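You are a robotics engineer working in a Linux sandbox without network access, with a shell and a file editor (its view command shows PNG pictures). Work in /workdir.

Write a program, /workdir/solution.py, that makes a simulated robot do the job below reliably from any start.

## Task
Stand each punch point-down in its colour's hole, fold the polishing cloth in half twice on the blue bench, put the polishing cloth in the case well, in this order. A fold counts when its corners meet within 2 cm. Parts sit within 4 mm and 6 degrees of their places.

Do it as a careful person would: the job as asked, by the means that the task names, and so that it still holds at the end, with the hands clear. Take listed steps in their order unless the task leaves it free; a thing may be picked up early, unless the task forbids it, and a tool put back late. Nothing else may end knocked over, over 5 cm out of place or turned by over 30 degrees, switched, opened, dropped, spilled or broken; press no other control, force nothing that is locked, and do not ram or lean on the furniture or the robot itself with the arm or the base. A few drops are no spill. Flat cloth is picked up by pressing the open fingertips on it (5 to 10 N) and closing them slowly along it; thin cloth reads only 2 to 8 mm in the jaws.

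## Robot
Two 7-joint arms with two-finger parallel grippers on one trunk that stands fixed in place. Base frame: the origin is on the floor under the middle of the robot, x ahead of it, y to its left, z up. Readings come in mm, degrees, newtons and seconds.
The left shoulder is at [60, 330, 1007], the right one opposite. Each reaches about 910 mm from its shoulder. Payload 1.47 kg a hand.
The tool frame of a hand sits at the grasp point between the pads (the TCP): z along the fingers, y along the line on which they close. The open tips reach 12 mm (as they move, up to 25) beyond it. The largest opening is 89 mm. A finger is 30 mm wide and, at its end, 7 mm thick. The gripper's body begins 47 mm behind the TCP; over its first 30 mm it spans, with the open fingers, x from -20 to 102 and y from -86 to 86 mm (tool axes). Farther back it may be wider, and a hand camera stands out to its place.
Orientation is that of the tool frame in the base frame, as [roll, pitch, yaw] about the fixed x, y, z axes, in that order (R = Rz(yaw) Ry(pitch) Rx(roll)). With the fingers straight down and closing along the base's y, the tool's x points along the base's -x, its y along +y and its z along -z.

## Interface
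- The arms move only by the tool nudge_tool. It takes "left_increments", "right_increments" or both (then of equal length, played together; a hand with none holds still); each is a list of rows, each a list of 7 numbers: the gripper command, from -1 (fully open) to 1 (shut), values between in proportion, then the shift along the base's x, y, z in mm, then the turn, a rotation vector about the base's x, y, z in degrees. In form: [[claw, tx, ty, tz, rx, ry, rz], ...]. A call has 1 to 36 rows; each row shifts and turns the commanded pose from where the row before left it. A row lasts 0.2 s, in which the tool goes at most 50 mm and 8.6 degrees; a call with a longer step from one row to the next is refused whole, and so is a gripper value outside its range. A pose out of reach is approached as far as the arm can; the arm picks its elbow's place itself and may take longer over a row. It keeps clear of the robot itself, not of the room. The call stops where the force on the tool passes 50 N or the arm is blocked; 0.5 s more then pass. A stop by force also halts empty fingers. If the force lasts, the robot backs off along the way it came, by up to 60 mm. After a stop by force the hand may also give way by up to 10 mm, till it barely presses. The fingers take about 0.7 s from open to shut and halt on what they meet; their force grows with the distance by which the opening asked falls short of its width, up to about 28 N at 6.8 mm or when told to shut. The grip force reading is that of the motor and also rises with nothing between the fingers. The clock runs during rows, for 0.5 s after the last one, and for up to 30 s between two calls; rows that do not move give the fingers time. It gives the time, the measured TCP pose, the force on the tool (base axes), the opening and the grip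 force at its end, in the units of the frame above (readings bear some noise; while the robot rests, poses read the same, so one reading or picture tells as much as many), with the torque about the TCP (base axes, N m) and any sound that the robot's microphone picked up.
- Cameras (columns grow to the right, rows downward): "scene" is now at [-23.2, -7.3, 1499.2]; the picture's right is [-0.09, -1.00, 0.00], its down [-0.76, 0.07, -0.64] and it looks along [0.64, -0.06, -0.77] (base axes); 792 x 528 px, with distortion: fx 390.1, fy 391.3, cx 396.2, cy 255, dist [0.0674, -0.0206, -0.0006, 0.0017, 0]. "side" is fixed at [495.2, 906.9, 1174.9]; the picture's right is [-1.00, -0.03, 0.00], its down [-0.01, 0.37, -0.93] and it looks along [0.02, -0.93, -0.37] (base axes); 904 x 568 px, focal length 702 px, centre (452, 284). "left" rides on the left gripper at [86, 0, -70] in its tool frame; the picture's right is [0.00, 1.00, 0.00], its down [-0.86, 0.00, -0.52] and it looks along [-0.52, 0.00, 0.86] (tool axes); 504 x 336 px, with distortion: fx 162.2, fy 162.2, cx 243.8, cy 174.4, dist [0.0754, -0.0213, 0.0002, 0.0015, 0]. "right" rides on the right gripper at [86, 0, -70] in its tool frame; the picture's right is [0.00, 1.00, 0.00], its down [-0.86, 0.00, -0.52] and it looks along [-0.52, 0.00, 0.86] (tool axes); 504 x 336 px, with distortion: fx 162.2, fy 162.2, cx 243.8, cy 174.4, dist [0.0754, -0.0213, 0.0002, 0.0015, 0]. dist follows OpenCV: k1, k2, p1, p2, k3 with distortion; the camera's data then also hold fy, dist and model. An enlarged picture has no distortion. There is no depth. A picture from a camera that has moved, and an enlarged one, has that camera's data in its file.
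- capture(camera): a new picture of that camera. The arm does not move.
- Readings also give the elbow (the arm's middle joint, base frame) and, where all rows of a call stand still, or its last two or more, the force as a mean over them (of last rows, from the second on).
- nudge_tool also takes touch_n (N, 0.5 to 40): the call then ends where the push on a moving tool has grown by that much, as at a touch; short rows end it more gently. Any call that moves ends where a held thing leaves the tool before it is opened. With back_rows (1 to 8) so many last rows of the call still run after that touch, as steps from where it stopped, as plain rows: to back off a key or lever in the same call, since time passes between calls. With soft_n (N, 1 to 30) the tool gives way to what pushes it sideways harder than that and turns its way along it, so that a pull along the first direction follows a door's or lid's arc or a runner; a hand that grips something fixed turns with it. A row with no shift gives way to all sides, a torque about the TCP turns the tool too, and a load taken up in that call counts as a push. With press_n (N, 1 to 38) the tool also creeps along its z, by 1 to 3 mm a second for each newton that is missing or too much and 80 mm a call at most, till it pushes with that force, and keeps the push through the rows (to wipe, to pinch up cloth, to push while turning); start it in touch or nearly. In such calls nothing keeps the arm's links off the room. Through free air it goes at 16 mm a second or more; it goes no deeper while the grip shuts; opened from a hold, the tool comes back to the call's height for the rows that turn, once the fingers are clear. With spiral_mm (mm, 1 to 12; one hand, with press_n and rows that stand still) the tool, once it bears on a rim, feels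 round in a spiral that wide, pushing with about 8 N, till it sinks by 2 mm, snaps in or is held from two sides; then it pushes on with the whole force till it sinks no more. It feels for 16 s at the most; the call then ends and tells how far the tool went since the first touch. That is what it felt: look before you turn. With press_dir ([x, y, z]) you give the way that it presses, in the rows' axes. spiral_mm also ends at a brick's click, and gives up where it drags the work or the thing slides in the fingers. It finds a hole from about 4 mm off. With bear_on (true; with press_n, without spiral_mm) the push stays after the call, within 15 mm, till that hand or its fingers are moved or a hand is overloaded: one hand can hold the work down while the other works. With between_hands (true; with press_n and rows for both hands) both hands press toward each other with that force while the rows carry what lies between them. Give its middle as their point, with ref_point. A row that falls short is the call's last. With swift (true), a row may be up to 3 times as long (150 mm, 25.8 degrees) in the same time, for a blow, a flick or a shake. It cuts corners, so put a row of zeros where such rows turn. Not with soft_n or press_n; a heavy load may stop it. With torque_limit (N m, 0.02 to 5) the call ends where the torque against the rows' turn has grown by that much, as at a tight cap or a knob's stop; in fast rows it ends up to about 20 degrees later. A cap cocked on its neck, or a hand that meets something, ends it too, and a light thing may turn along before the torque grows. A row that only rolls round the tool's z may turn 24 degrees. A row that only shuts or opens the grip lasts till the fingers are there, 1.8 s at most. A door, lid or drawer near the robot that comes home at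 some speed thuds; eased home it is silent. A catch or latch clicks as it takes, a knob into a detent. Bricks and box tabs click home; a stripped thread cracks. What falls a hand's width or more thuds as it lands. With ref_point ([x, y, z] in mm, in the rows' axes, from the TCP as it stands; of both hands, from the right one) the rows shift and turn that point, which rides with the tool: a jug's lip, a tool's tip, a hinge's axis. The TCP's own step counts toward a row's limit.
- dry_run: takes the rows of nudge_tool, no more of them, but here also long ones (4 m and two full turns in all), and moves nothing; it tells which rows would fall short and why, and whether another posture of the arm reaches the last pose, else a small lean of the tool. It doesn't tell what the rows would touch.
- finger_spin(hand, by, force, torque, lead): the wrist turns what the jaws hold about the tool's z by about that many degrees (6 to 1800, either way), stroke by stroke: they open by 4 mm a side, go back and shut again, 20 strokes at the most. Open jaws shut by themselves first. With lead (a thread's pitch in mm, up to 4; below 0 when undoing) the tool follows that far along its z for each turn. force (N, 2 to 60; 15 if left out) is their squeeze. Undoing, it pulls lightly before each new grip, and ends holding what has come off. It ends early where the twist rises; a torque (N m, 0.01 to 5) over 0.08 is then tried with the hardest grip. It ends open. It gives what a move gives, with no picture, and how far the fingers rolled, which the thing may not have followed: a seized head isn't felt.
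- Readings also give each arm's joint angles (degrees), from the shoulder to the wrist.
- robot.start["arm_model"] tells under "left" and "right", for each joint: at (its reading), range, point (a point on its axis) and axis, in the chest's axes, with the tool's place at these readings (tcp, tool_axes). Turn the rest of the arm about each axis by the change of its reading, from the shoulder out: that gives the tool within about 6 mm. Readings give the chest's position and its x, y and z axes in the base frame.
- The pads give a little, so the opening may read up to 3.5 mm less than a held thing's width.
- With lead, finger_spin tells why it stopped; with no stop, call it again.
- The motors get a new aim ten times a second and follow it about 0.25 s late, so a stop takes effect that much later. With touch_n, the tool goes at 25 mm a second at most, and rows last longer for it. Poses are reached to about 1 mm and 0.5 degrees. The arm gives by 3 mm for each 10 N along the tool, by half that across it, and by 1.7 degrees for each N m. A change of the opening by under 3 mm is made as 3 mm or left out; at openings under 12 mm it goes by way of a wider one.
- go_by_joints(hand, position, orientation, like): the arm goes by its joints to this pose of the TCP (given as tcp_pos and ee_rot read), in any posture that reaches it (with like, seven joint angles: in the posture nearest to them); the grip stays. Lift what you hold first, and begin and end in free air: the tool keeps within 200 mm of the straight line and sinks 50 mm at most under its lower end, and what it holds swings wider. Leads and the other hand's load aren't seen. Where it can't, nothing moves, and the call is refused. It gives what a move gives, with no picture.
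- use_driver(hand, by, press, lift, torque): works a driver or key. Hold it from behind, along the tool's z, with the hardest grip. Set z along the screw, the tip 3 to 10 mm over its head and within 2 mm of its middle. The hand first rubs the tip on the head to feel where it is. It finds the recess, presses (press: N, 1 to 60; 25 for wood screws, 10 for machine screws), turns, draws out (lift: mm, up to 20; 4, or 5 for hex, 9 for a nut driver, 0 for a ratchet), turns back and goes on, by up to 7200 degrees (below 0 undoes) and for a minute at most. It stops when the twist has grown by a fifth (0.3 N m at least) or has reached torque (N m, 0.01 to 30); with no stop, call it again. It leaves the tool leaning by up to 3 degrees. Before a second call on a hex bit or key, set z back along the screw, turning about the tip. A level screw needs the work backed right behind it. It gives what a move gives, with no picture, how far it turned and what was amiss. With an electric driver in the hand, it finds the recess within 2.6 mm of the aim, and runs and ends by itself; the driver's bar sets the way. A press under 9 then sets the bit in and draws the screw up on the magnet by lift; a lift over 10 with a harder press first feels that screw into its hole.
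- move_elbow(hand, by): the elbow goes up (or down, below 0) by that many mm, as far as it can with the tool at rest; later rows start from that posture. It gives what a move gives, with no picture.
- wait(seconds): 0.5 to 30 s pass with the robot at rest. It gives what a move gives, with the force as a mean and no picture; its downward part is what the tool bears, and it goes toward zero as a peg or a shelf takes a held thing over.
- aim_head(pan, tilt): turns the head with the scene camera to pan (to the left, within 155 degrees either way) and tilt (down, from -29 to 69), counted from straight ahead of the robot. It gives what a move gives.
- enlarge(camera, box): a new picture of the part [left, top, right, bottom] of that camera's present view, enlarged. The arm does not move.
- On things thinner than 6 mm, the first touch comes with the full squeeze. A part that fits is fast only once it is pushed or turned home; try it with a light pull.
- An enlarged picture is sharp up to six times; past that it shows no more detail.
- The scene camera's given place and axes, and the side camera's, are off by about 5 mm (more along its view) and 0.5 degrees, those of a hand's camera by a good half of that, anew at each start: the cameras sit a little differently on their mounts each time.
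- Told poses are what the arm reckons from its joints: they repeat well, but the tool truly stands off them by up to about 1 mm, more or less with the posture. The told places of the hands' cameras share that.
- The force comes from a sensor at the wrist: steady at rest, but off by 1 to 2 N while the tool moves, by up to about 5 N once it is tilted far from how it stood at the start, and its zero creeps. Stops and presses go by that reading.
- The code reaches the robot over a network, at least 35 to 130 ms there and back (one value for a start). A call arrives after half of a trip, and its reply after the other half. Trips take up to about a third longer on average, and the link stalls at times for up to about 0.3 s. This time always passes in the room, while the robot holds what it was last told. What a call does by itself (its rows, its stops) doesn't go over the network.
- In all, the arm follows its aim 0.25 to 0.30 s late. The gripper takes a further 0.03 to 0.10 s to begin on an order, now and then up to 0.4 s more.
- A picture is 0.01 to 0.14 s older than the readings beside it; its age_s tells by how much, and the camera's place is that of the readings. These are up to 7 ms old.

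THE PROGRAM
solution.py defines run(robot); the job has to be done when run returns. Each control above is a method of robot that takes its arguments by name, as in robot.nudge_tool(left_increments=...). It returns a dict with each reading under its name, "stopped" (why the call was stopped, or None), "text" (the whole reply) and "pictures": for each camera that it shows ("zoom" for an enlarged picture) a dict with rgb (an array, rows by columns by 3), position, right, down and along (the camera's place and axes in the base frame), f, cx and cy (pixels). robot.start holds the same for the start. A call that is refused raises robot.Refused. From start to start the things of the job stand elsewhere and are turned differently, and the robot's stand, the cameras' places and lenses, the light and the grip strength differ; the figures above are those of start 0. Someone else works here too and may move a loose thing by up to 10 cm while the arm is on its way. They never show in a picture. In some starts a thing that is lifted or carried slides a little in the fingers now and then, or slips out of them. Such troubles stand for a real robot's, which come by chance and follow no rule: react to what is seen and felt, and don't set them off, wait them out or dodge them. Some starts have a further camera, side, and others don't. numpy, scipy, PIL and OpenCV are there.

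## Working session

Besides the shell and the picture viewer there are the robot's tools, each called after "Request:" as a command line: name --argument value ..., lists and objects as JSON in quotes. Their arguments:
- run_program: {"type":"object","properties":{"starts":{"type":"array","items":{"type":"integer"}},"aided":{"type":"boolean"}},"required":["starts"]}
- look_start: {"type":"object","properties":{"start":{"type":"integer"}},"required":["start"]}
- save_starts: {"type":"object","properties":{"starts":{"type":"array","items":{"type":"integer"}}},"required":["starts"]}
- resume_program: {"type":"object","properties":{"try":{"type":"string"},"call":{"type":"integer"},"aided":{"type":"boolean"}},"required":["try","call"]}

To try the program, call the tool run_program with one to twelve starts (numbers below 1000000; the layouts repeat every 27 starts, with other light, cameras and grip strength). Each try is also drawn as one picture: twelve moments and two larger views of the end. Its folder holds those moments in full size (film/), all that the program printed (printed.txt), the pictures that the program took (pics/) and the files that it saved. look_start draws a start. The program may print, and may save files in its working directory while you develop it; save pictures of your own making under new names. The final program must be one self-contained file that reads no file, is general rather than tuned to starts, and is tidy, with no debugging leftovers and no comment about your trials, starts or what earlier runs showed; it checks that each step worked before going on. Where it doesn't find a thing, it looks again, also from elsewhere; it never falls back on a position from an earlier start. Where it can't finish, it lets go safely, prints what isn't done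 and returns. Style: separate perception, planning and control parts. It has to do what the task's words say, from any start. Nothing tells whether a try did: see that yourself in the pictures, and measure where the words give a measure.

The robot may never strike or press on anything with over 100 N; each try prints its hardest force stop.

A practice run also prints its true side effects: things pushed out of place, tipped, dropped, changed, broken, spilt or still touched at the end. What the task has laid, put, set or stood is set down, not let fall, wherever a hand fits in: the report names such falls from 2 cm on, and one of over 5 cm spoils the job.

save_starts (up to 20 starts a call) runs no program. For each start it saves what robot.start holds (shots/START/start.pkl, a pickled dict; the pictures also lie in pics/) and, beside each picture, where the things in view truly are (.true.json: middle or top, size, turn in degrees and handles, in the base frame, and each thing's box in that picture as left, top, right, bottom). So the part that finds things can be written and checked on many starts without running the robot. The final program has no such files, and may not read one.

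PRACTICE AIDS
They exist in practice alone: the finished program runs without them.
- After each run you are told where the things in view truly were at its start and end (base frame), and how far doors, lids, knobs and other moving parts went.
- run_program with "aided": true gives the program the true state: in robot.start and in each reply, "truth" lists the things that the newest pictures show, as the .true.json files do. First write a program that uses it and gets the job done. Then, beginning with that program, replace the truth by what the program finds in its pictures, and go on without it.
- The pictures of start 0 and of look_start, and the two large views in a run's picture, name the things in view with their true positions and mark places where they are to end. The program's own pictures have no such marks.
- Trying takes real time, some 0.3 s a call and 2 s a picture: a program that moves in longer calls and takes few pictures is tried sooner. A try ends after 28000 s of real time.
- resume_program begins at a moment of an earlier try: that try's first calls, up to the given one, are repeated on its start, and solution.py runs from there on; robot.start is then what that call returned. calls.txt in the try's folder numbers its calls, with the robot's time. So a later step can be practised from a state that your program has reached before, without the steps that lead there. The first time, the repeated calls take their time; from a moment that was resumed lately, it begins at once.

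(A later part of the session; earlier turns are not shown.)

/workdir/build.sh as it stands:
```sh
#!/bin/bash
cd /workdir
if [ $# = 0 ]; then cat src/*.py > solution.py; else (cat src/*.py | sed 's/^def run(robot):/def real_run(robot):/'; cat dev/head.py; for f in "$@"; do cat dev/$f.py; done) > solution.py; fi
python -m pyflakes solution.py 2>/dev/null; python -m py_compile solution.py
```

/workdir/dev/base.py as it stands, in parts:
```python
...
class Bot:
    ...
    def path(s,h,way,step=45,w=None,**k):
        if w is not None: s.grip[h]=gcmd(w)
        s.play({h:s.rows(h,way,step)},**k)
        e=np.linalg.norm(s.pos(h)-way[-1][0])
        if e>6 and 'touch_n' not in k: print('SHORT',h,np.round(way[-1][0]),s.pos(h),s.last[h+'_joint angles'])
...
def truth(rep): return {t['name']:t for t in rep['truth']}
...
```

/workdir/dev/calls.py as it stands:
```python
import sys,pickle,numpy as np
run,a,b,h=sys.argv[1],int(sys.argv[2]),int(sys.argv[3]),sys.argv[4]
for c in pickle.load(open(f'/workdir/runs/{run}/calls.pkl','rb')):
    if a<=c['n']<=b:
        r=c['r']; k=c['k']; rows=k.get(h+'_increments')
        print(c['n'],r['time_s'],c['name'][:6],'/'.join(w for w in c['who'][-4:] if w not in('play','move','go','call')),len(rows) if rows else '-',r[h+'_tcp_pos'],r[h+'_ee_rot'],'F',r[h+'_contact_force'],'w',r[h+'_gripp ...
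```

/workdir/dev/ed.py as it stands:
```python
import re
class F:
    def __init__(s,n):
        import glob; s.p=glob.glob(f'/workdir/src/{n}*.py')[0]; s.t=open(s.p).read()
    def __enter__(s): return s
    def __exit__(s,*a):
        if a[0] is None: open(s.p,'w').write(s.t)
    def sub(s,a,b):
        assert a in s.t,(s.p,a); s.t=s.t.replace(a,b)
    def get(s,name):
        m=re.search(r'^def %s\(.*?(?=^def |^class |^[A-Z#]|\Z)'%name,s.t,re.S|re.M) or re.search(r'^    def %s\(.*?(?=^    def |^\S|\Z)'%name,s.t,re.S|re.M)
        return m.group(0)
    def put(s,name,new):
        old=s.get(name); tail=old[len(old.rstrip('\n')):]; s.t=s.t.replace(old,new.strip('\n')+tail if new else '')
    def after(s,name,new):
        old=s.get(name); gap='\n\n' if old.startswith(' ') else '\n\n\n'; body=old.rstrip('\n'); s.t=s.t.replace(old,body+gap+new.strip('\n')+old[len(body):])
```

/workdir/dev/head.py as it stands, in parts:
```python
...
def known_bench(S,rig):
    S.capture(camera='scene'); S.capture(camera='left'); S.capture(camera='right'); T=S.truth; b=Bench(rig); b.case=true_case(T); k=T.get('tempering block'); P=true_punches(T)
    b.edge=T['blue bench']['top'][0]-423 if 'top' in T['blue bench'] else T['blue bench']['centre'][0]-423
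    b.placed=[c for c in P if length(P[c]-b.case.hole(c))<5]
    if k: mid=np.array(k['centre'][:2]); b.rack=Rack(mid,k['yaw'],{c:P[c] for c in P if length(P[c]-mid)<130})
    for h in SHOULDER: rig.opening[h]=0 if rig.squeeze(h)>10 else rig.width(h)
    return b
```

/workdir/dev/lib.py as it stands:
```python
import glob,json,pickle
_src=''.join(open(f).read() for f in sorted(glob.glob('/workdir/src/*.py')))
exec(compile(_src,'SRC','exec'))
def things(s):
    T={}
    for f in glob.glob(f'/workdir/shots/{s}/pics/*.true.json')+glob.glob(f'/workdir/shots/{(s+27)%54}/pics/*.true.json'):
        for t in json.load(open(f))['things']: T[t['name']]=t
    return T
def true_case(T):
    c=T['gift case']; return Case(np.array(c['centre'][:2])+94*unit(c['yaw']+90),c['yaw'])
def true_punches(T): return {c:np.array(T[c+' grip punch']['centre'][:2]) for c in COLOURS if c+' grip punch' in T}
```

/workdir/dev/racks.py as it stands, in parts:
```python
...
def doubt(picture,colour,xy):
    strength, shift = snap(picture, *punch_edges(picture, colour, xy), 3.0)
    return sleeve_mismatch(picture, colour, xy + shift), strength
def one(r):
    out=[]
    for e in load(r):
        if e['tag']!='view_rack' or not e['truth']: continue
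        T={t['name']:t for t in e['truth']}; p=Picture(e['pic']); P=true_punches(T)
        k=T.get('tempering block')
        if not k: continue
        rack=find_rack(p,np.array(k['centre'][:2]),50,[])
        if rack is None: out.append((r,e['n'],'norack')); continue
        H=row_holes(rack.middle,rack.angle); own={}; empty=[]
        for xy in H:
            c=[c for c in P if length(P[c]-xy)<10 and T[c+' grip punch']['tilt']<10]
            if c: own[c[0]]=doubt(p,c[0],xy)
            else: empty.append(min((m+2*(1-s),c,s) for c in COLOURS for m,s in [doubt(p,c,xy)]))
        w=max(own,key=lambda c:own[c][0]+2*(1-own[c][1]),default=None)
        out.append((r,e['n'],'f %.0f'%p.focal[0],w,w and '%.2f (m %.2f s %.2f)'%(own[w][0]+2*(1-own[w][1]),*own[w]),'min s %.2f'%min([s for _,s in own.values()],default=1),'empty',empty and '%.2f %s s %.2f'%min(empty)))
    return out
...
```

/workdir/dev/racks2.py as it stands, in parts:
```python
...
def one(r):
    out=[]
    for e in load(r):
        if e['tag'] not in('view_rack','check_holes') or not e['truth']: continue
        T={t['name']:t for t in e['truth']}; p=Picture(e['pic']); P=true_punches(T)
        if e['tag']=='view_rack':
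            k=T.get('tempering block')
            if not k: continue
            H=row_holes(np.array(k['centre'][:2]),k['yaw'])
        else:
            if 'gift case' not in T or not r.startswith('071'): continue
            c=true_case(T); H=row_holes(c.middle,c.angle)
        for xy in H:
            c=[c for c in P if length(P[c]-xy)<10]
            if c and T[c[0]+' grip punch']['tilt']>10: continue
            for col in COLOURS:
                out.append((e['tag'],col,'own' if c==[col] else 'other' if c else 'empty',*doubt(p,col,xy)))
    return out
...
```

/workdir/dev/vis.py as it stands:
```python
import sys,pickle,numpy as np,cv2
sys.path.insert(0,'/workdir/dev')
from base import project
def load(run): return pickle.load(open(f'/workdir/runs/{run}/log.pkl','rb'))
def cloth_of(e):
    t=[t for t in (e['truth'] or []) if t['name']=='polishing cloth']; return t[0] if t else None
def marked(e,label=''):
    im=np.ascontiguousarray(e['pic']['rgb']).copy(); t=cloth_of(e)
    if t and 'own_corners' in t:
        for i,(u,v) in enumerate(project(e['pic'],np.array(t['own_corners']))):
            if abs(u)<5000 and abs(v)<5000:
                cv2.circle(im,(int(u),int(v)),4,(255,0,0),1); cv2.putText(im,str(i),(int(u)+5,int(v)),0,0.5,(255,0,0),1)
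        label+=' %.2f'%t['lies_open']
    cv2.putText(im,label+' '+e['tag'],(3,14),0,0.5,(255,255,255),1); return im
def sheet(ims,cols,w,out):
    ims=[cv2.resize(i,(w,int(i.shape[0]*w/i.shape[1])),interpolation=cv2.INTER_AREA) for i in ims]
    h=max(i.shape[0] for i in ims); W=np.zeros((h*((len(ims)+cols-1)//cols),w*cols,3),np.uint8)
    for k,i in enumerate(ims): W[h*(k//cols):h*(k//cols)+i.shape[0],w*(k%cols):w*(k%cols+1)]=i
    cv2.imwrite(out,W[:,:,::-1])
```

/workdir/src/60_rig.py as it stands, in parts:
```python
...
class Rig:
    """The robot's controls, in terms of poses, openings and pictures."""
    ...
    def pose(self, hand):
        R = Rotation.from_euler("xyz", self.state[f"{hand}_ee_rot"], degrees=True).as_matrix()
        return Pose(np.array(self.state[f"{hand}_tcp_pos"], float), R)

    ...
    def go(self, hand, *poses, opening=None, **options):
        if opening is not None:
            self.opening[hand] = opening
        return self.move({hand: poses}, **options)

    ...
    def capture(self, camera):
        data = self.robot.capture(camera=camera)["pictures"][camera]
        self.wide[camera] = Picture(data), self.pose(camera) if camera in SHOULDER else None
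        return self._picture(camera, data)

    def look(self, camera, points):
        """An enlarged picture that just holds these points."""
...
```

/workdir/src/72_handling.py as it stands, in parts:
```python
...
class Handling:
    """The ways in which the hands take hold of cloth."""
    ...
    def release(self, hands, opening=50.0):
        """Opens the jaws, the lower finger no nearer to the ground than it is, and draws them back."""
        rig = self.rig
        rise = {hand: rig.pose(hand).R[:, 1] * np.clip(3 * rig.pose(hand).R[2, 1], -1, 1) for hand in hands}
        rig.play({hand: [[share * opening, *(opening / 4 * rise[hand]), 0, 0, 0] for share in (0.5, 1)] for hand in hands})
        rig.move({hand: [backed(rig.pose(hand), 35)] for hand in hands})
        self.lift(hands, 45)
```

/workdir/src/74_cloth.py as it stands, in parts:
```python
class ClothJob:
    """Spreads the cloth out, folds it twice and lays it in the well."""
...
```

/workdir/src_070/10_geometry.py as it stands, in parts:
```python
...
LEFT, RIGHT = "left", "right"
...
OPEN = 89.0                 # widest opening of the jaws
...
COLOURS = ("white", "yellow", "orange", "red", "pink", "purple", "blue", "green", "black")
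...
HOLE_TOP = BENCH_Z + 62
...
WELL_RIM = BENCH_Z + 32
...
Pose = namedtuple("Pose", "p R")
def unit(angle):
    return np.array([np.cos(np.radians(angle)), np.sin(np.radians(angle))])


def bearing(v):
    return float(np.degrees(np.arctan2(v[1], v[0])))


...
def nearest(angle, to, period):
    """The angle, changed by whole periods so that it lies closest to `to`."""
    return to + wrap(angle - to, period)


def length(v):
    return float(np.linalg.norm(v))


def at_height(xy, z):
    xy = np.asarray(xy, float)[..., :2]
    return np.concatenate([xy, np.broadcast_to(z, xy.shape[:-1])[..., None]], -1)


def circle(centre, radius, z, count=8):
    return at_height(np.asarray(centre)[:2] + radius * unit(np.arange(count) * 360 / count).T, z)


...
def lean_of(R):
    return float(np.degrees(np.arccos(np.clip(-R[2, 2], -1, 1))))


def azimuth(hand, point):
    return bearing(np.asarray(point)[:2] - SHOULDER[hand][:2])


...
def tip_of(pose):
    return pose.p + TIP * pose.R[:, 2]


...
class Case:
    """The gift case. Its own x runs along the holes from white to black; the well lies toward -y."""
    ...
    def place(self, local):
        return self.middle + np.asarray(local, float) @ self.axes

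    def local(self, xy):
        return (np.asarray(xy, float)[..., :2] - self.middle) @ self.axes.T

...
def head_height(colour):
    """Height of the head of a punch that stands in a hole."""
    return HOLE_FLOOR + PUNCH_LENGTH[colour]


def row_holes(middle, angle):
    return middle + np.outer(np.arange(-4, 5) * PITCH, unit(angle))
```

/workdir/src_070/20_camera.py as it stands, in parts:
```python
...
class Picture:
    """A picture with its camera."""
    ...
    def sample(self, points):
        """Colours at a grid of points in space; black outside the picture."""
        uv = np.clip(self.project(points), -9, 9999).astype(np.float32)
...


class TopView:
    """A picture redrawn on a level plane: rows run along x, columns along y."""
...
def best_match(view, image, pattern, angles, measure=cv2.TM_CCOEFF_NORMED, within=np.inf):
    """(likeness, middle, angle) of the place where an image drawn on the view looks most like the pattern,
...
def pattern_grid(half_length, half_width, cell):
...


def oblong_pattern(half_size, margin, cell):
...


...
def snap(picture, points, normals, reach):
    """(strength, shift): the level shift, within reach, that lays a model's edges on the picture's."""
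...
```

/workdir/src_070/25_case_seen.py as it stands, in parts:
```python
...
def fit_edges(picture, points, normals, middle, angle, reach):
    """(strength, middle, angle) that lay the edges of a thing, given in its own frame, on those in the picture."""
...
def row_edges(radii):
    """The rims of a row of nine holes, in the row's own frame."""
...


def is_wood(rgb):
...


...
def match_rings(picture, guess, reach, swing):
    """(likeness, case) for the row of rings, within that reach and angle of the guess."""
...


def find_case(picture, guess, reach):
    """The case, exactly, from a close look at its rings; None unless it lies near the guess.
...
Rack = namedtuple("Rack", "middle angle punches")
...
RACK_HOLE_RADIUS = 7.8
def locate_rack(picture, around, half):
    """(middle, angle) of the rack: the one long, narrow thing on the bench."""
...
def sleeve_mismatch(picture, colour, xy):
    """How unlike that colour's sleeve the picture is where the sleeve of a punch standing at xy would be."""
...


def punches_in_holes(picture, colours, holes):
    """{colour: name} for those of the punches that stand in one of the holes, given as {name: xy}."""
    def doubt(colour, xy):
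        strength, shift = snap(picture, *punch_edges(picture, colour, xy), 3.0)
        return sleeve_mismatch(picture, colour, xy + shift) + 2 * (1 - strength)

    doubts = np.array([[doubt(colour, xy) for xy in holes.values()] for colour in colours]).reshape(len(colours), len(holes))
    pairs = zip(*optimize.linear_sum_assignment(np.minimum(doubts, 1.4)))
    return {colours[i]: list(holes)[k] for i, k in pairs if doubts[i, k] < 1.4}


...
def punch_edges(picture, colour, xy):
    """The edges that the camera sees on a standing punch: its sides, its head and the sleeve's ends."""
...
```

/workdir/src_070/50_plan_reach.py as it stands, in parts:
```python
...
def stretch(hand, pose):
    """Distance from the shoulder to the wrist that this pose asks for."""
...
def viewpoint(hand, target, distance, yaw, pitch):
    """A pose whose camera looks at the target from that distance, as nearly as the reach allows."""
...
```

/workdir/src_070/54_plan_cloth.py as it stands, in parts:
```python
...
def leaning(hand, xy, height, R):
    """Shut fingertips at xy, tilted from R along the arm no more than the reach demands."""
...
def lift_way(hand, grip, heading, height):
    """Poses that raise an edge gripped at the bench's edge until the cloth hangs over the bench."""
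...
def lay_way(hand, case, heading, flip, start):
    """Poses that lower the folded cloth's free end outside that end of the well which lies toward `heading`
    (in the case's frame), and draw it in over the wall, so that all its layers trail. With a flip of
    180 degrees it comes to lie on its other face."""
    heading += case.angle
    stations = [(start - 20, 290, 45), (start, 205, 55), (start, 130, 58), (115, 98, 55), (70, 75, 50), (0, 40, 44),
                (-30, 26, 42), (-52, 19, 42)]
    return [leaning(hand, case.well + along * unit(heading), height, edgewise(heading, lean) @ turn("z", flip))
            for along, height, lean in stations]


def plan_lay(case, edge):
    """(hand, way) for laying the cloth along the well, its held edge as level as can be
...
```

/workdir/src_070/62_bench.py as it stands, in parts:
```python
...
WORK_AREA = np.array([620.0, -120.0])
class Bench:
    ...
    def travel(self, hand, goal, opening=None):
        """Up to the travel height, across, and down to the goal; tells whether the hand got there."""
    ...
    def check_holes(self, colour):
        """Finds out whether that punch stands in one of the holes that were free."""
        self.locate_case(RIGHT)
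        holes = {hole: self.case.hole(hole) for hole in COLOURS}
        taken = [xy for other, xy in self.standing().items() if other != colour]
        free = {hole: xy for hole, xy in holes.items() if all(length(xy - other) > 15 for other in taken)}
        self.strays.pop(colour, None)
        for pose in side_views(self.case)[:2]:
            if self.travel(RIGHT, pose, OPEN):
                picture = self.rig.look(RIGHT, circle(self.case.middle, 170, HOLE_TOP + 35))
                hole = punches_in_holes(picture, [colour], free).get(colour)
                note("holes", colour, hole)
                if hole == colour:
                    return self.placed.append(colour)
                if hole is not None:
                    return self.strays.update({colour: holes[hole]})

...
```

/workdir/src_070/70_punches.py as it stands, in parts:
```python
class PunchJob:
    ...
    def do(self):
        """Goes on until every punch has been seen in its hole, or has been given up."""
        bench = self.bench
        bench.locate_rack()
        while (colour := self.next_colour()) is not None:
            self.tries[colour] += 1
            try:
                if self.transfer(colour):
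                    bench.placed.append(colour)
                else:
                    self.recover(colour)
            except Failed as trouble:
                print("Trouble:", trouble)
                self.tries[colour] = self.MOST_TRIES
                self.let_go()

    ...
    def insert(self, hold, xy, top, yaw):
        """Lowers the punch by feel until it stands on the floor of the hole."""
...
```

```bash
cd /workdir; python - <<'E'
import sys; sys.path.insert(0,'dev')
from ed import F
with F('25') as f:
    f.sub('''    def doubt(colour, xy):
        strength, shift = snap(picture, *punch_edges(picture, colour, xy), 3.0)
        return sleeve_mismatch(picture, colour, xy + shift) + 2 * (1 - strength)
''','''    def doubt(colour, xy):
        strength, shift = snap(picture, *punch_edges(picture, colour, xy), 3.0)
        like_the_rack = 0.35 * (colour == "white")
        return sleeve_mismatch(picture, colour, xy + shift) + 2 * (1 - strength) + like_the_rack
''')
    f.sub('np.minimum(doubts, 1.4)','np.minimum(doubts, 1.72)'); f.sub('doubts[i, k] < 1.4}','doubts[i, k] < 1.72}')
    f.put('find_rack','''
def find_rack(picture, around, half):
    """(middle, angle) of the rack, exactly, from a close look at its holes; or None."""
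    located = locate_rack(picture, around, half)
    if located is None:
        return None
    strength, middle, angle = fit_edges(picture, *row_edges([RACK_HOLE_RADIUS]), *located, 13.0)
    return (middle, angle) if strength > 0.3 else None
''')
with F('10') as f:
    f.after('row_holes','''
def row_space(middle, angle):
    """Points that enclose a row of holes and the punches in it."""
    return np.concatenate([circle(end, 30, z) for end in row_holes(middle, angle)[[0, -1]]
                           for z in (HOLE_TOP, head_height(COLOURS[-1]))])
''')
with F('62') as f:
    f.put('view_rack','''
    def view_rack(self, middle, angle, margin):
        """The rack and its punches from a close look at its side, or None."""
        rig = self.rig
        for _ in range(3):
            target = at_height(middle, HOLE_TOP + 35)
            self.travel(RIGHT, viewpoint(RIGHT, target, 290, nearest(angle, azimuth(RIGHT, middle), 180) + 90, 0), OPEN)
            row = find_rack(rig.look(RIGHT, circle(middle, 140 + margin, target[2])), middle, margin + 20)
            if row is None:
                return None
            (middle, angle), margin = row, 50
            if length(middle - target[:2]) < 35:
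                break
        holes = row_holes(middle, angle)
        found = punches_in_holes(rig.look(RIGHT, row_space(middle, angle)),
                                 [colour for colour in COLOURS if colour not in self.placed], dict(enumerate(holes)))
        return Rack(middle, angle, {colour: holes[k] for colour, k in found.items()})
''')
    f.sub("picture = self.rig.look(RIGHT, circle(self.case.middle, 170, HOLE_TOP + 35))","picture = self.rig.look(RIGHT, row_space(self.case.middle, self.case.angle))")
with F('70') as f:
    f.sub("self.tries[colour] = self.MOST_TRIES","self.tries[colour] += self.MOST_TRIES // 2")
from lib import *
from vis import load,sheet
L=load('071_start180'); ims=[]
for e in L:
    if 22<=e['n']<=30:
        p=Picture(e['pic']); T={t['name']:t for t in e['truth']}; c=true_case(T) if 'gift case' in T else None
        im=np.ascontiguousarray(e['pic']['rgb']).copy(); cv2.putText(im,'%d %s'%(e['n'],e['tag']),(5,20),0,0.7,(255,255,255),2); ims.append(im)
        if c:
            rough=match_rings(p,c,40,10); s,m,a=fit_edges(p,*row_edges(Case.RING),rough[1].middle,rough[1].angle,6.0)
            cc=Case(m,a); print(e['n'],rough[0],s,m-c.middle,a-c.angle,is_wood(p.sample(at_height(cc.place(pattern_grid(140,17,17)[:,::2]),HOLE_TOP))).mean(),find_case(p,c,40) is not None)
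sheet(ims,3,560,'v/a.png')
E
```

```text
22 0.8136142492294312 0.7336955666542053 [-2.63810234  2.09752057] 0.14822564216527212 1.0 True
24 0.717732310295105 0.7129691243171692 [-0.03138424  2.14776353] 0.2527262107245747 0.4117647058823529 False
26 0.7604769468307495 0.7353214025497437 [-1.98363855  1.99153504] 0.2073718249625074 0.8235294117647058 True
28 0.5859890580177307 0.7560575604438782 [-1.77984777 -2.2378105 ] 0.20664994048701146 0.9705882352941176 True
30 0.8272010684013367 0.7175228595733643 [-2.53671419  2.32905326] 0.21686184520748952 1.0 True
```

View /workdir/v/a.png

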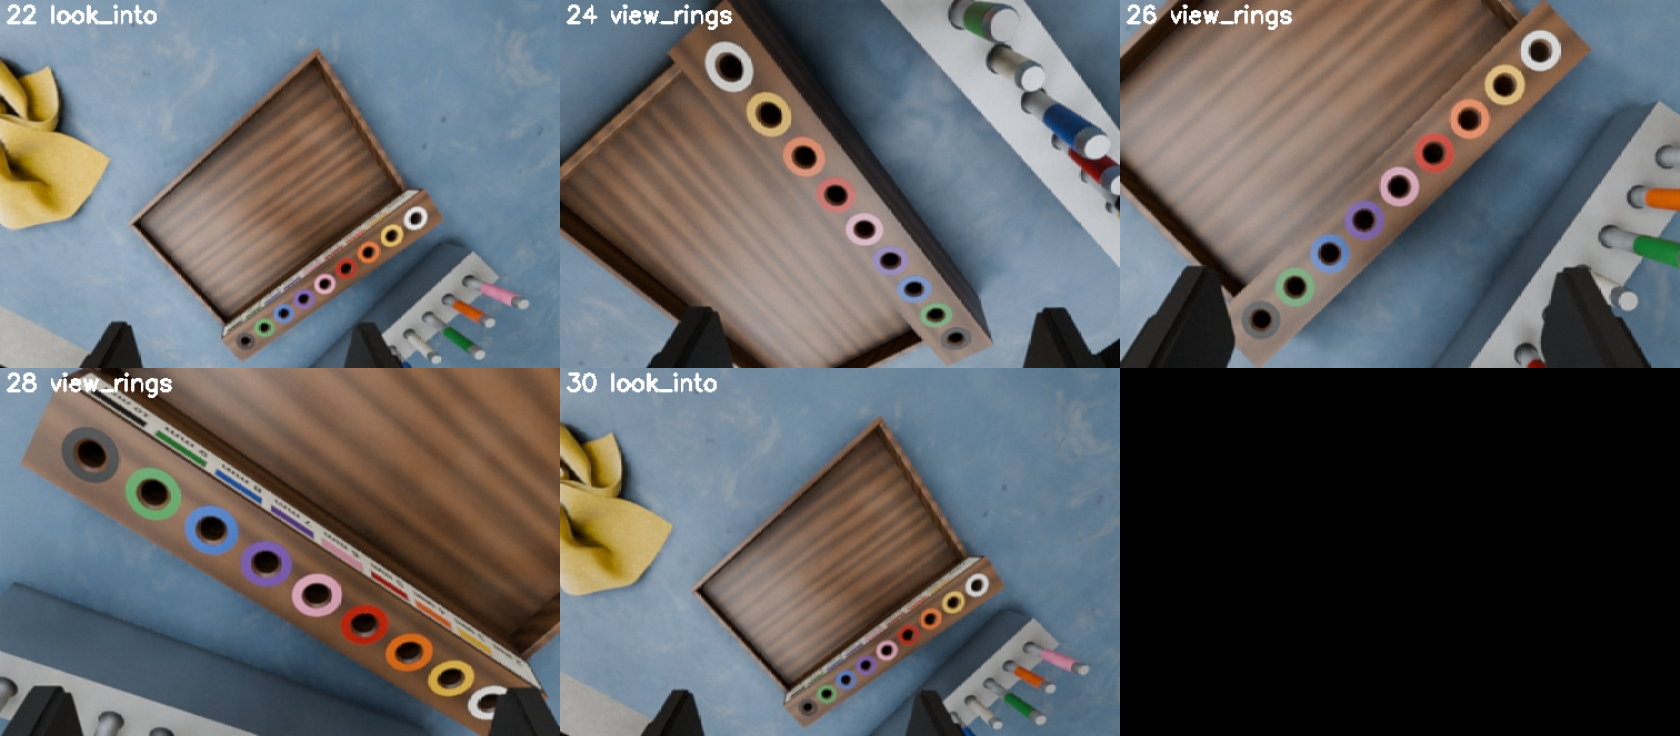

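```bash
cd /workdir; cat > dev/wood.py <<'E'
import sys,glob,os; sys.path.insert(0,'dev')
from lib import *
from vis import load,sheet
def old(rgb):
    r, g, b = np.moveaxis(rgb, -1, 0); return (r > 1.22 * b + 2) & (r > 1.14 * g) & (b > 0.42 * g)
def new(rgb):
    r, g, b = np.moveaxis(rgb, -1, 0); return (r > 1.12 * b + 3) & (g - b < 0.5 * (r - b)) & (b > 0.42 * g)
def fit(picture,around,half,f):
    view = TopView(picture, around, half + 170, WELL_RIM, cell=5.0)
    size = np.array([Case.HALF_LENGTH, (Case.BAR_HALF_WIDTH - Case.WELL_FRONT) / 2])
    pattern = oblong_pattern(size, 35, view.cell)
    wood = f(cv2.blur(view.rgb, (2, 2))).astype(np.float32)
    v, centre, angle = best_match(view, wood, pattern, np.arange(0, 180, 3), cv2.TM_CCOEFF)
    return v/(pattern.size*pattern.var()),centre
def one(r):
    out=[]
    if isinstance(r,int):
        T=things(r); c=true_case(T); p=Picture(pickle.load(open(f'shots/{r}/start.pkl','rb'))['pictures']['scene'])
        return [('scene',r,0,*[(v,length(x-c.place([0,-94]))) for f in(old,new) for v,x in [fit(p,WORK_AREA,380,f)]],None)]
    for e in load(r):
        if e['tag'] not in('look_into','view_rings') or not e['truth']: continue
        T={t['name']:t for t in e['truth']}; p=Picture(e['pic'])
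        if 'gift case' not in T: continue
        c=true_case(T); m=p.sample(at_height(c.place(pattern_grid(140,17,17)[:,::2]),HOLE_TOP))
        F=[(v,length(x-c.place([0,-94]))) for f in(old,new) for v,x in [fit(p,c.well,130,f)]] if e['tag']=='look_into' else [(1,0),(1,0)]
        out.append((e['tag'],r,e['n'],*F,(old(m).mean(),new(m).mean())))
    return out
if __name__=='__main__':
    from multiprocessing import Pool
    runs=sorted(os.path.basename(p) for p in glob.glob('runs/07[01]*')+glob.glob('runs/06[47]*')+glob.glob('runs/057*'))
    R=sum(Pool(2).map(one,runs+list(range(40))),[])
    for tag in('scene','look_into'):
        for k in(3,4):
            X=sorted([x for x in R if x[0]==tag],key=lambda x:x[k][0]); print(tag,'old' if k==3 else 'new',len(X),[(x[1],x[2],round(x[k][0],2)) for x in X[:5]],'worst off',sorted([(round(x[k][1]),x[1],x[2]) for x in X])[-3:])
    for k in (0,1): print(sorted([(round(x[5][k],2),x[1],x[2]) for x in R if x[5]])[:6])
E
python dev/wood.py
```

```text
scene old 40 [(26, 0, np.float32(0.68)), (14, 0, np.float32(0.7)), (16, 0, np.float32(0.72)), (13, 0, np.float32(0.73)), (0, 0, np.float32(0.74))] worst off [(29, 26, 0), (41, 5, 0), (51, 32, 0)]
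scene new 40 [(26, 0, np.float32(0.68)), (14, 0, np.float32(0.68)), (13, 0, np.float32(0.71)), (0, 0, np.float32(0.73)), (16, 0, np.float32(0.74))] worst off [(29, 26, 0), (36, 5, 0), (46, 32, 0)]
look_into old 244 [('071_start185', 308, np.float32(0.47)), ('071_start185', 306, np.float32(0.48)), ('070_start145', 156, np.float32(0.48)), ('070_start145', 155, np.float32(0.48)), ('070_start142', 168, np.float32(0.49))] worst off [(14, '067_start149', 152), (14, '067_start149', 154), (15, '064_start119', 7)]
look_into new 244 [('064_start117', 334, np.float32(0.4)), ('064_start117', 332, np.float32(0.4)), ('070_start145', 156, np.float32(0.41)), ('070_start160', 168, np.float32(0.41)), ('070_start160', 171, np.float32(0.42))] worst off [(14, '064_start108', 21), (14, '064_start108', 42), (14, '067_start149', 6)]
[(np.float64(0.26), '071_start180', 7), (np.float64(0.29), '057_start88', 7), (np.float64(0.32), '071_start180', 8), (np.float64(0.35), '064_start117', 24), (np.float64(0.35), '071_start180', 168), (np.float64(0.35), '071_start180', 280)]
[(np.float64(0.26), '071_start180', 7), (np.float64(0.35), '057_start88', 7), (np.float64(0.35), '071_start180', 8), (np.float64(0.35), '071_start180', 280), (np.float64(0.38), '064_start117', 21), (np.float64(0.38), '071_start180', 168)]
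```

```bash
cd /workdir; python - <<'E'
import sys; sys.path.insert(0,'dev')
from ed import F
with F('25') as f:
    f.sub("if fit < 0.4 * pattern.size","if fit < 0.3 * pattern.size"); f.sub("and wood > 0.5 else","and wood > 0.25 else")
E
python dev/calls.py 071_start139 269 283 left; cat dev/wells.py; python dev/wells.py 071_start139:283 071_start160:297 071_start162:278 071_start173:312 071_start180:301 071_start185:308; cat dev/s2.py
```

```text
269 467.9 nudge_ travel 17 [268.8, 601.8, 869.6] [109.9, -0.4, 89.1] F [0.9, 0.0, 0.1] w 88.8 0.1 
270 469.9 nudge_ scoop 7 [319.5, 599.7, 746.9] [110.1, 0.2, 89.1] F [0.9, 0.1, -0.2] w 70.8 0.1 
271 472.2 nudge_ do/stow/scoop 8 [301.9, 601.6, 757.5] [110.4, 0.2, 89.2] F [0.9, 0.2, 0.1] w 5.2 24.9 
272 480.0 nudge_ stow 36 [757.6, 64.1, 1045.3] [131.7, 3.6, 82.8] F [0.4, 0.4, 0.3] w 4.4 25.3 
273 481.5 nudge_ stow 4 [816.6, -39.0, 1043.4] [122.3, 3.9, 81.5] F [1.1, 0.0, 0.1] w 4.4 24.2 
274 482.3 nudge_ travel 1 [815.9, -40.3, 1042.5] [122.4, 3.9, 81.5] F [0.7, 0.0, -0.2] w 4.4 24.6 
275 484.7 nudge_ stow 8 [833.7, -43.6, 878.7] [109.0, 4.0, 81.3] F [0.7, 0.0, -0.3] w 4.4 24.7 
276 488.4 nudge_ stow 15 [643.1, -15.7, 778.3] [137.5, 0.1, 82.0] F [2.0, -0.3, 1.1] w 4.4 25.0 
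277 489.6 nudge_ do/stow/release 2 [660.8, -19.4, 794.6] [138.0, 0.0, 81.9] F [0.7, 0.0, 0.2] w 50.4 0.0 
278 490.6 nudge_ stow/release 1 [637.0, -15.8, 819.5] [138.0, 0.0, 81.9] F [0.8, 0.0, 0.1] w 50.4 0.0 
279 491.6 nudge_ release/lift 1 [637.2, -15.6, 866.5] [138.0, 0.0, 81.9] F [0.4, 0.4, 0.0] w 50.4 0.1 
280 495.8 nudge_ travel 18 [664.5, 34.1, 1033.5] [-180.0, -15.3, -30.0] F [0.6, 0.1, 0.6] w 50.4 0.0 
282 497.1 nudge_ travel 1 [665.4, 33.8, 1034.1] [179.8, -14.8, -29.8] F [0.3, 0.0, 0.2] w 50.4 0.2 
import sys; sys.path.insert(0,'/workdir/dev')
from vis import *
import glob,os
def crop(e,label,half=115):
    t=cloth_of(e); c=np.array(t['centre'],float); im=marked(e); 
    P=project(e['pic'],np.array([c+[dx,dy,0] for dx in(-half,half) for dy in(-half,half)]))
    a=np.maximum(P.min(0),0).astype(int); b=P.max(0).astype(int); im=im[a[1]:b[1],a[0]:b[0]]
    im=cv2.resize(im,(400,400),interpolation=cv2.INTER_CUBIC); K=np.array(t['own_corners'])
    cv2.putText(im,'%s #%d g%d t%d'%(label,e['n'],max(np.linalg.norm(p-q) for p in K for q in K),t['top_z']-740),(3,14),0,0.5,(255,255,255),1); return im
if __name__=='__main__':
    ims=[]
    for spec in sys.argv[1:]:
        run,ns=spec.split(':'); L=load(run)
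        for n in ns.split(','): ims.append(crop([e for e in L if e['n']==int(n)][0],run[9:]))
    sheet(ims,4,400,'/workdir/v/a.png')

def corners_rel(tag,hand,rig,heading,origin=None,cam='scene'):
    S.tag=tag; tip=tip_of(rig.pose(hand))
    rig.look(cam,np.r_[circle(tip,130,tip[2]+20),circle(tip,130,max(740,tip[2]-140))]); S.tag=''
    t=S.truth['polishing cloth']; K=np.array(t['own_corners'],float); D=max(length(a-b) for a in K for b in K)
    origin=tip[:2] if origin is None else origin
    A=np.array([unit(heading),unit(heading+90)]); Q=(K[:,:2]-origin)@A.T
    print('#%d %-8s tip %d,%d w %.1f gap %d |'%(S.n,tag,(tip[:2]-origin)@A[0],tip[2]-740,rig.width(hand),D),' '.join('(%d,%d,%d)'%(q[0],q[1],k[2]-740) for q,k in zip(Q,K)),'top',t['top_z']-740)
def trial(S):
    rig=Rig(S); bench=b=known_bench(S,rig); hands=Handling(rig); job=ClothJob(rig,b); job.folds=2
    try: rig.capture('side'); cam='side'
    except S.Refused: cam='scene'
    hand,way=plan_lay(b.case,b.edge); W=b.case.well; h=bearing(tip_of(way[2])[:2]-W)
    grip=tip_of(rig.pose(hand))[:2]
    rig.go(hand,*lift_way(hand,grip,0,290),way[0],step=30); b.travel(hand,way[0]); corners_rel('over2',hand,rig,h,W,cam)
    rig.go(hand,*way[1:3],step=25); corners_rel('down',hand,rig,h,W,cam)
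    rig.go(hand,*way[3:],step=18); corners_rel('drawn',hand,rig,h,W,cam)
    hands.release([hand]); corners_rel('let go',hand,rig,h,W,cam)
    cloth=b.view_well(hand); is_folded(cloth,2,0.94); job.fetch(cloth); b.locate_cloth()
```

View /workdir/v/a.png

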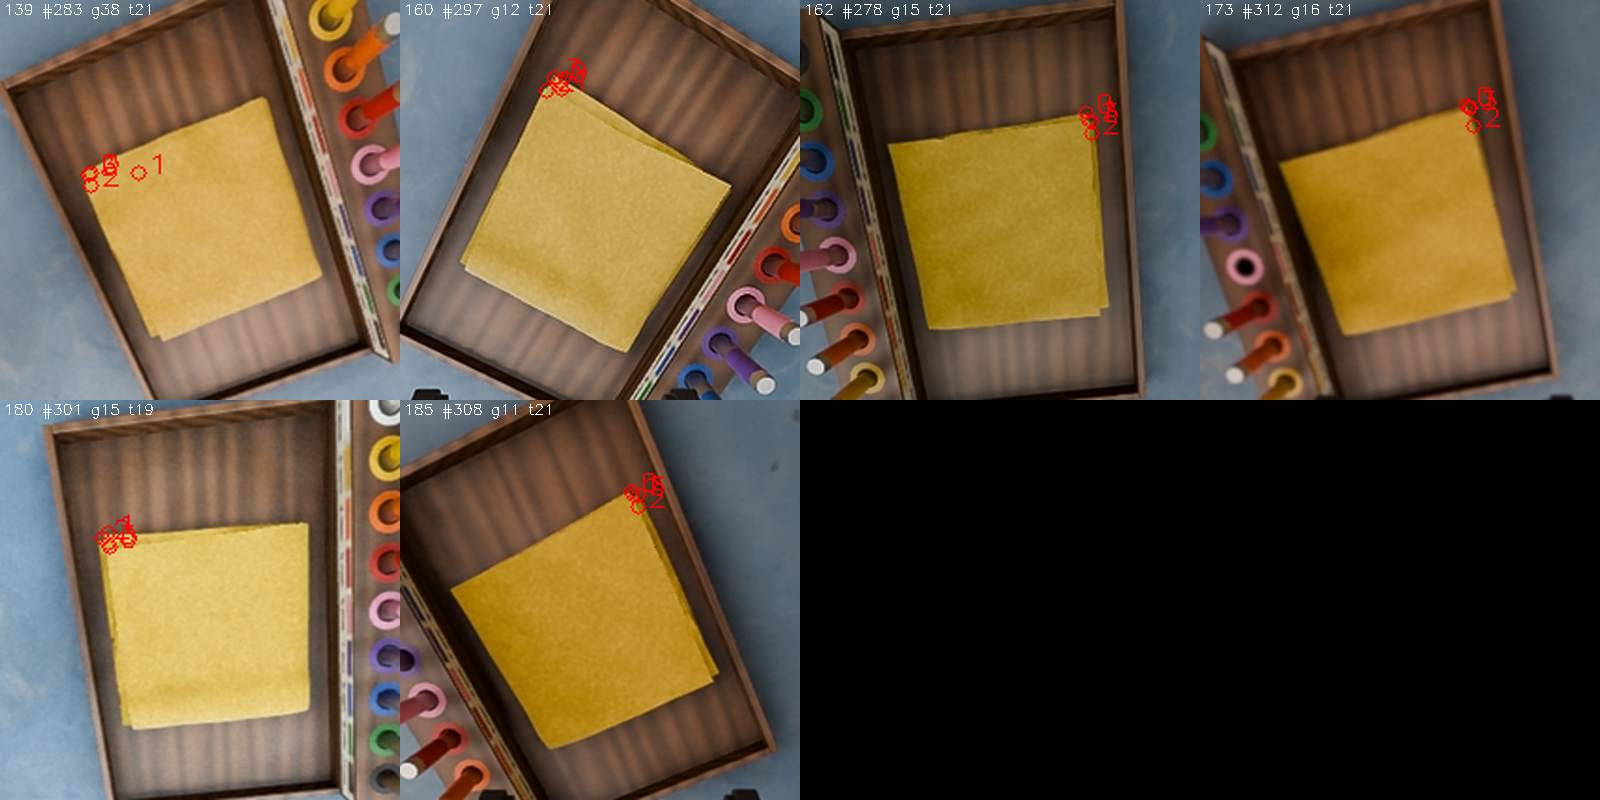

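```bash
cd /workdir; cat > dev/s4.py <<'E'

def corners_rel(tag,hand,rig,heading,origin=None,cam='scene'):
    S.tag=tag; tip=tip_of(rig.pose(hand))
    rig.look(cam,np.r_[circle(tip,130,tip[2]+20),circle(tip,130,max(740,tip[2]-140))]); S.tag=''
    t=S.truth['polishing cloth']; K=np.array(t['own_corners'],float); D=max(length(a-b) for a in K for b in K)
    origin=tip[:2] if origin is None else origin
    A=np.array([unit(heading),unit(heading+90)]); Q=(K[:,:2]-origin)@A.T
    print('#%d %-8s tip %d,%d,%d lean %d gap %d |'%(S.n,tag,*(A@(tip[:2]-origin)),tip[2]-740,lean_of(rig.pose(hand).R),D),' '.join('(%d,%d,%d)'%(q[0],q[1],k[2]-740) for q,k in zip(Q,K)),'top',t['top_z']-740)
def trial(S):
    rig=Rig(S); bench=b=known_bench(S,rig); hands=Handling(rig); job=ClothJob(rig,b); job.folds=2
    try: rig.capture('side'); cam='side'
    except S.Refused: cam='scene'
    hand,way=plan_lay(b.case,b.edge); W=b.case.well; h=bearing(tip_of(way[2])[:2]-W)
    grip=tip_of(rig.pose(hand))[:2]; corners_rel('held',hand,rig,0,grip,cam)
    rig.go(hand,*lift_way(hand,grip,0,290),way[0],step=30); b.travel(hand,way[0]); corners_rel('over2',hand,rig,h,W,cam)
    for i,p in enumerate(way[1:]):
        if i in(1,2):
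            q=way[i]; rig.go(hand,Pose((p.p+q.p)/2,p.R),step=20); corners_rel('half',hand,rig,h,W,cam)
        rig.go(hand,p,step=20); corners_rel('st%d'%(i+1),hand,rig,h,W,cam)
    hands.release([hand]); corners_rel('let go',hand,rig,h,W,cam)
E
./build.sh s4; grep -n "^ *27[0-3]" runs/071_start139/calls.txt | cut -c1-150
```

```text
270:270 469.9 s nudge_tool
271:271 472.2 s nudge_tool
272:272 480.0 s nudge_tool
273:273 481.5 s nudge_tool
```

Request:
resume_program --try "071_start139" --call 271 --aided true

```text
start 139: the program ran to its end; ended at 503 s after 31 calls; force stops 0; side effects: none; picture: runs/072_start139/film.png
truly, at the start (base frame, mm): gift case middle [707.0, -45.0, 771.0], turned 172.0 degrees; white grip punch middle [610.0, -322.0, 802.0], turned -90.0 degrees; yellow grip punch middle [486.0, -323.0, 804.0], turned -90.0 degrees; orange grip punch middle [672.0, -322.0, 806.0], turned -90.0 degrees; red grip punch middle [548.0, -323.0, 808.0], turned -90.0 degrees; pink grip punch middle [703.0, -322.0, 810.0], turned -90.0 degrees; purple grip punch middle [455.0, -323.0, 812.0], turned -90.0 degrees; blue grip punch middle [579.0, -322.0, 814.0], turned -90.0 degrees; green grip punch middle [641.0, -322.0, 816.0], turned -90.0 degrees; black grip punch middle [517.0, -323.0, 818.0], turned -90.0 degrees; polishing cloth middle [552.0, 258.0, 757.0], its own corners [[582.0, 327.0, 741.0], [636.0, 254.0, 741.0], [591.0, 130.0, 741.0], [428.0, 316.0, 741.0]], 39% lying open; blue bench top [755.0, 100.0, 740.0], turned -90.0 degrees; case well top [710.0, -27.0, 746.0], turned 172.0 degrees; tempering block middle [579.0, -322.0, 771.0], turned 0.0 degrees
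truly, at the end (base frame, mm): gift case middle [707.0, -45.0, 771.0], turned 172.0 degrees; white grip punch middle [817.0, -155.0, 802.0], turned -91.0 degrees; yellow grip punch middle [787.0, -151.0, 804.0], turned -98.0 degrees; orange grip punch middle [756.0, -147.0, 806.0], turned -98.0 degrees; red grip punch middle [725.0, -143.0, 808.0], turned -104.0 degrees; pink grip punch middle [694.0, -138.0, 810.0], turned -76.0 degrees; purple grip punch middle [664.0, -134.0, 812.0], turned -75.0 degrees; blue grip punch middle [633.0, -130.0, 814.0], turned -75.0 degrees; green grip punch middle [602.0, -125.0, 816.0], turned -76.0 degrees; black grip punch middle [571.0, -121.0, 818.0], turned -68.0 degrees; polishing cloth middle [713.0, -26.0, 749.0], its own corners [[794.0, 33.0, 748.0], [789.0, 35.0, 747.0], [785.0, 34.0, 752.0], [793.0, 34.0, 750.0]], 27% lying open; blue bench top [755.0, 100.0, 740.0], turned -90.0 degrees; case well top [710.0, -27.0, 746.0], turned 172.0 degrees; tempering block middle [579.0, -322.0, 771.0], turned 0.0 degrees
#5 held     tip 0,0,8 lean 69 gap 9 | (127,67,2) (127,66,1) (121,66,6) (129,70,4) top 18.0
#9 over2    tip 128,0,290 lean 56 gap 18 | (130,60,153) (124,60,157) (136,58,170) (133,60,158) top 305.0
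#11 st1      tip 147,0,204 lean 62 gap 20 | (156,65,69) (150,65,73) (165,60,86) (159,64,74) top 217.0
#13 half     tip 148,0,170 lean 69 gap 20 | (161,63,35) (156,63,38) (169,58,52) (164,59,40) top 181.0
#15 st2      tip 148,0,129 lean 69 gap 12 | (167,64,1) (159,63,1) (164,60,12) (168,62,2) top 140.0
#17 half     tip 129,0,110 lean 54 gap 9 | (182,66,2) (174,65,1) (178,67,5) (184,65,3) top 122.0
#19 st3      tip 114,1,97 lean 54 gap 8 | (187,65,3) (179,64,1) (183,67,5) (187,64,4) top 110.0
#21 st4      tip 69,0,74 lean 50 gap 13 | (176,68,1) (171,67,1) (172,68,14) (176,68,4) top 88.0
#23 st5      tip 0,0,39 lean 43 gap 8 | (118,72,8) (112,72,7) (110,71,12) (117,72,10) top 54.0
#25 st6      tip -30,0,27 lean 42 gap 8 | (92,71,8) (87,73,7) (85,71,12) (91,72,10) top 41.0
#27 st7      tip -50,0,20 lean 42 gap 9 | (75,70,8) (69,71,7) (67,70,12) (73,71,10) top 35.0
#31 let go   tip -56,0,106 lean 41 gap 9 | (75,70,8) (70,71,7) (66,70,12) (74,71,10) top 19.0
sim 502.7 real 197 calls 31
```

```bash
cd /workdir; python - <<'E'
t=open('dev/s4.py').read()
t=t[:t.index("    grip=tip_of")]+'''    corners_rel('down',hand,rig,h,W,cam)
    for i,p in enumerate(way[3:]):
        rig.go(hand,p,step=18); corners_rel('st%d'%(i+3),hand,rig,h,W,cam)
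'''
open('dev/s5.py','w').write(t)
E
./build.sh s5
```

```text
(no output)
```

Request:
resume_program --try "071_start139" --call 275 --aided true

```text
start 139: the program ran to its end; ended at 493 s after 15 calls; force stops 0; side effects: ps cloth is still touched; picture: runs/073_start139/film.png
truly, at the start (base frame, mm): gift case middle [707.0, -45.0, 771.0], turned 172.0 degrees; white grip punch middle [610.0, -322.0, 802.0], turned -90.0 degrees; yellow grip punch middle [486.0, -323.0, 804.0], turned -90.0 degrees; orange grip punch middle [672.0, -322.0, 806.0], turned -90.0 degrees; red grip punch middle [548.0, -323.0, 808.0], turned -90.0 degrees; pink grip punch middle [703.0, -322.0, 810.0], turned -90.0 degrees; purple grip punch middle [455.0, -323.0, 812.0], turned -90.0 degrees; blue grip punch middle [579.0, -322.0, 814.0], turned -90.0 degrees; green grip punch middle [641.0, -322.0, 816.0], turned -90.0 degrees; black grip punch middle [517.0, -323.0, 818.0], turned -90.0 degrees; polishing cloth middle [552.0, 258.0, 757.0], its own corners [[582.0, 327.0, 741.0], [636.0, 254.0, 741.0], [591.0, 130.0, 741.0], [428.0, 316.0, 741.0]], 39% lying open; blue bench top [755.0, 100.0, 740.0], turned -90.0 degrees; case well top [710.0, -27.0, 746.0], turned 172.0 degrees; tempering block middle [579.0, -322.0, 771.0], turned 0.0 degrees
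truly, at the end (base frame, mm): gift case middle [707.0, -45.0, 771.0], turned 172.0 degrees; white grip punch middle [817.0, -155.0, 802.0], turned -91.0 degrees; yellow grip punch middle [787.0, -151.0, 804.0], turned -98.0 degrees; orange grip punch middle [756.0, -147.0, 806.0], turned -98.0 degrees; red grip punch middle [725.0, -143.0, 808.0], turned -104.0 degrees; pink grip punch middle [694.0, -138.0, 810.0], turned -76.0 degrees; purple grip punch middle [664.0, -134.0, 812.0], turned -75.0 degrees; blue grip punch middle [633.0, -130.0, 814.0], turned -75.0 degrees; green grip punch middle [602.0, -125.0, 816.0], turned -76.0 degrees; black grip punch middle [571.0, -121.0, 818.0], turned -68.0 degrees; polishing cloth middle [713.0, -27.0, 753.0], its own corners [[793.0, 31.0, 747.0], [777.0, 4.0, 747.0], [784.0, 35.0, 750.0], [791.0, 32.0, 748.0]], 26% lying open; blue bench top [755.0, 100.0, 740.0], turned -90.0 degrees; case well top [710.0, -27.0, 746.0], turned 172.0 degrees; tempering block middle [579.0, -322.0, 771.0], turned 0.0 degrees
#5 down     tip 148,0,130 lean 71 gap 24 | (163,61,1) (158,37,6) (168,57,12) (165,56,1) top 141.0
#7 st3      tip 114,0,97 lean 55 gap 36 | (166,61,1) (149,32,2) (168,63,4) (170,60,2) top 109.0
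#9 st4      tip 70,0,75 lean 50 gap 35 | (180,59,11) (164,31,21) (170,66,19) (179,61,14) top 88.0
#11 st5      tip 0,0,40 lean 44 gap 32 | (121,65,7) (109,36,7) (112,68,10) (120,66,8) top 54.0
#13 st6      tip -30,0,24 lean 41 gap 32 | (93,67,7) (80,38,7) (84,70,10) (91,68,8) top 40.0
#15 st7      tip -50,1,20 lean 42 gap 31 | (74,68,7) (62,39,7) (65,70,10) (72,68,8) top 35.0
sim 492.9 real 61 calls 15
```

```bash
cd /workdir; python - <<'E'
import sys; sys.path.insert(0,'dev')
from ed import F
with F('54') as f:
    f.sub('''    stations = [(start - 20, 290, 45), (start, 205, 55), (start, 130, 58), (115, 98, 55), (70, 75, 50), (0, 40, 44),
                (-30, 26, 42), (-52, 19, 42)]''','''    stations = [(start - 20, 290, 45), (start, 205, 55), (start, 148, 58), (112, 141, 56), (86, 114, 54), (58, 77, 50),
                (0, 40, 44), (-30, 26, 42), (-52, 19, 42)]''')
    f.sub("(in the case's frame), and draw it in over the wall, so that all its layers trail. With a flip of\n    180 degrees it comes to lie on its other face.","(in the case's frame), and draw it in over the wall, so that all its layers trail; set down upright, a corner\n    would buckle. With a flip of 180 degrees it comes to lie on its other face.")
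t=open('dev/s4.py').read()
t=t[:t.index("    grip=tip_of")]+'''    grip=tip_of(rig.pose(hand))[:2]
    rig.go(hand,*lift_way(hand,grip,0,290),way[0],step=30); b.travel(hand,way[0])
    for k in range(7):
        rig.go(hand,*way[1:3],step=25)
        if k in(0,1,2): corners_rel('down',hand,rig,h,W,cam)
        if k==1:
            for i,p in enumerate(way[3:]): rig.go(hand,p,step=18); corners_rel(' st%d'%(i+3),hand,rig,h,W,cam)
        else: rig.go(hand,*way[3:],step=18); corners_rel('END',hand,rig,h,W,cam)
        if k<6: rig.go(hand,way[-3],leaning(hand,W,200,way[-3].R),leaning(hand,W-60*k*unit(h)+[0,30*k],290,way[0].R),way[0],step=30); b.travel(hand,way[0])
'''
open('dev/s5.py','w').write(t)
from lib import *
for s in range(27):
    T=things(s); c=true_case(T); edge=T['blue bench']['top'][0]-423
    hand,way=plan_lay(c,edge); print(s,hand,c.local(tip_of(way[2])).round().tolist(),'lean',round(lean_of(way[2].R)),'skew',round(max(np.degrees(np.arcsin(abs(p.R[2,0]))) for p in way[1:])),'st',round(max(stretch(hand,p) for p in way)))
E
./build.sh s5
```

```text
0 left [162.0, -113.0] lean 58 skew 0 st 516
1 right [-162.0, -113.0] lean 58 skew 0 st 609
2 right [162.0, -113.0] lean 58 skew 0 st 582
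3 left [-162.0, -113.0] lean 64 skew 9 st 609
4 right [-162.0, -113.0] lean 58 skew 1 st 609
5 right [-162.0, -113.0] lean 58 skew 0 st 589
6 left [-162.0, -113.0] lean 58 skew 0 st 592
7 right [162.0, -113.0] lean 65 skew 5 st 610
8 right [162.0, -113.0] lean 58 skew 0 st 610
9 right [162.0, -113.0] lean 61 skew 12 st 610
10 right [162.0, -113.0] lean 58 skew 1 st 609
11 left [155.0, -113.0] lean 63 skew 1 st 610
12 left [-162.0, -113.0] lean 62 skew 8 st 609
13 left [-162.0, -113.0] lean 58 skew 0 st 579
14 left [162.0, -113.0] lean 58 skew 0 st 608
15 left [-162.0, -113.0] lean 58 skew 0 st 542
16 left [-162.0, -113.0] lean 63 skew 4 st 609
17 right [162.0, -113.0] lean 58 skew 1 st 609
18 left [-162.0, -113.0] lean 58 skew 0 st 577
19 left [162.0, -113.0] lean 58 skew 0 st 506
20 left [-162.0, -113.0] lean 58 skew 0 st 578
21 left [-162.0, -113.0] lean 58 skew 0 st 582
22 left [-162.0, -113.0] lean 58 skew 0 st 588
23 right [162.0, -113.0] lean 58 skew 0 st 586
24 left [162.0, -113.0] lean 58 skew 0 st 608
25 right [-162.0, -113.0] lean 58 skew 0 st 610
26 right [-162.0, -113.0] lean 58 skew 0 st 562
```

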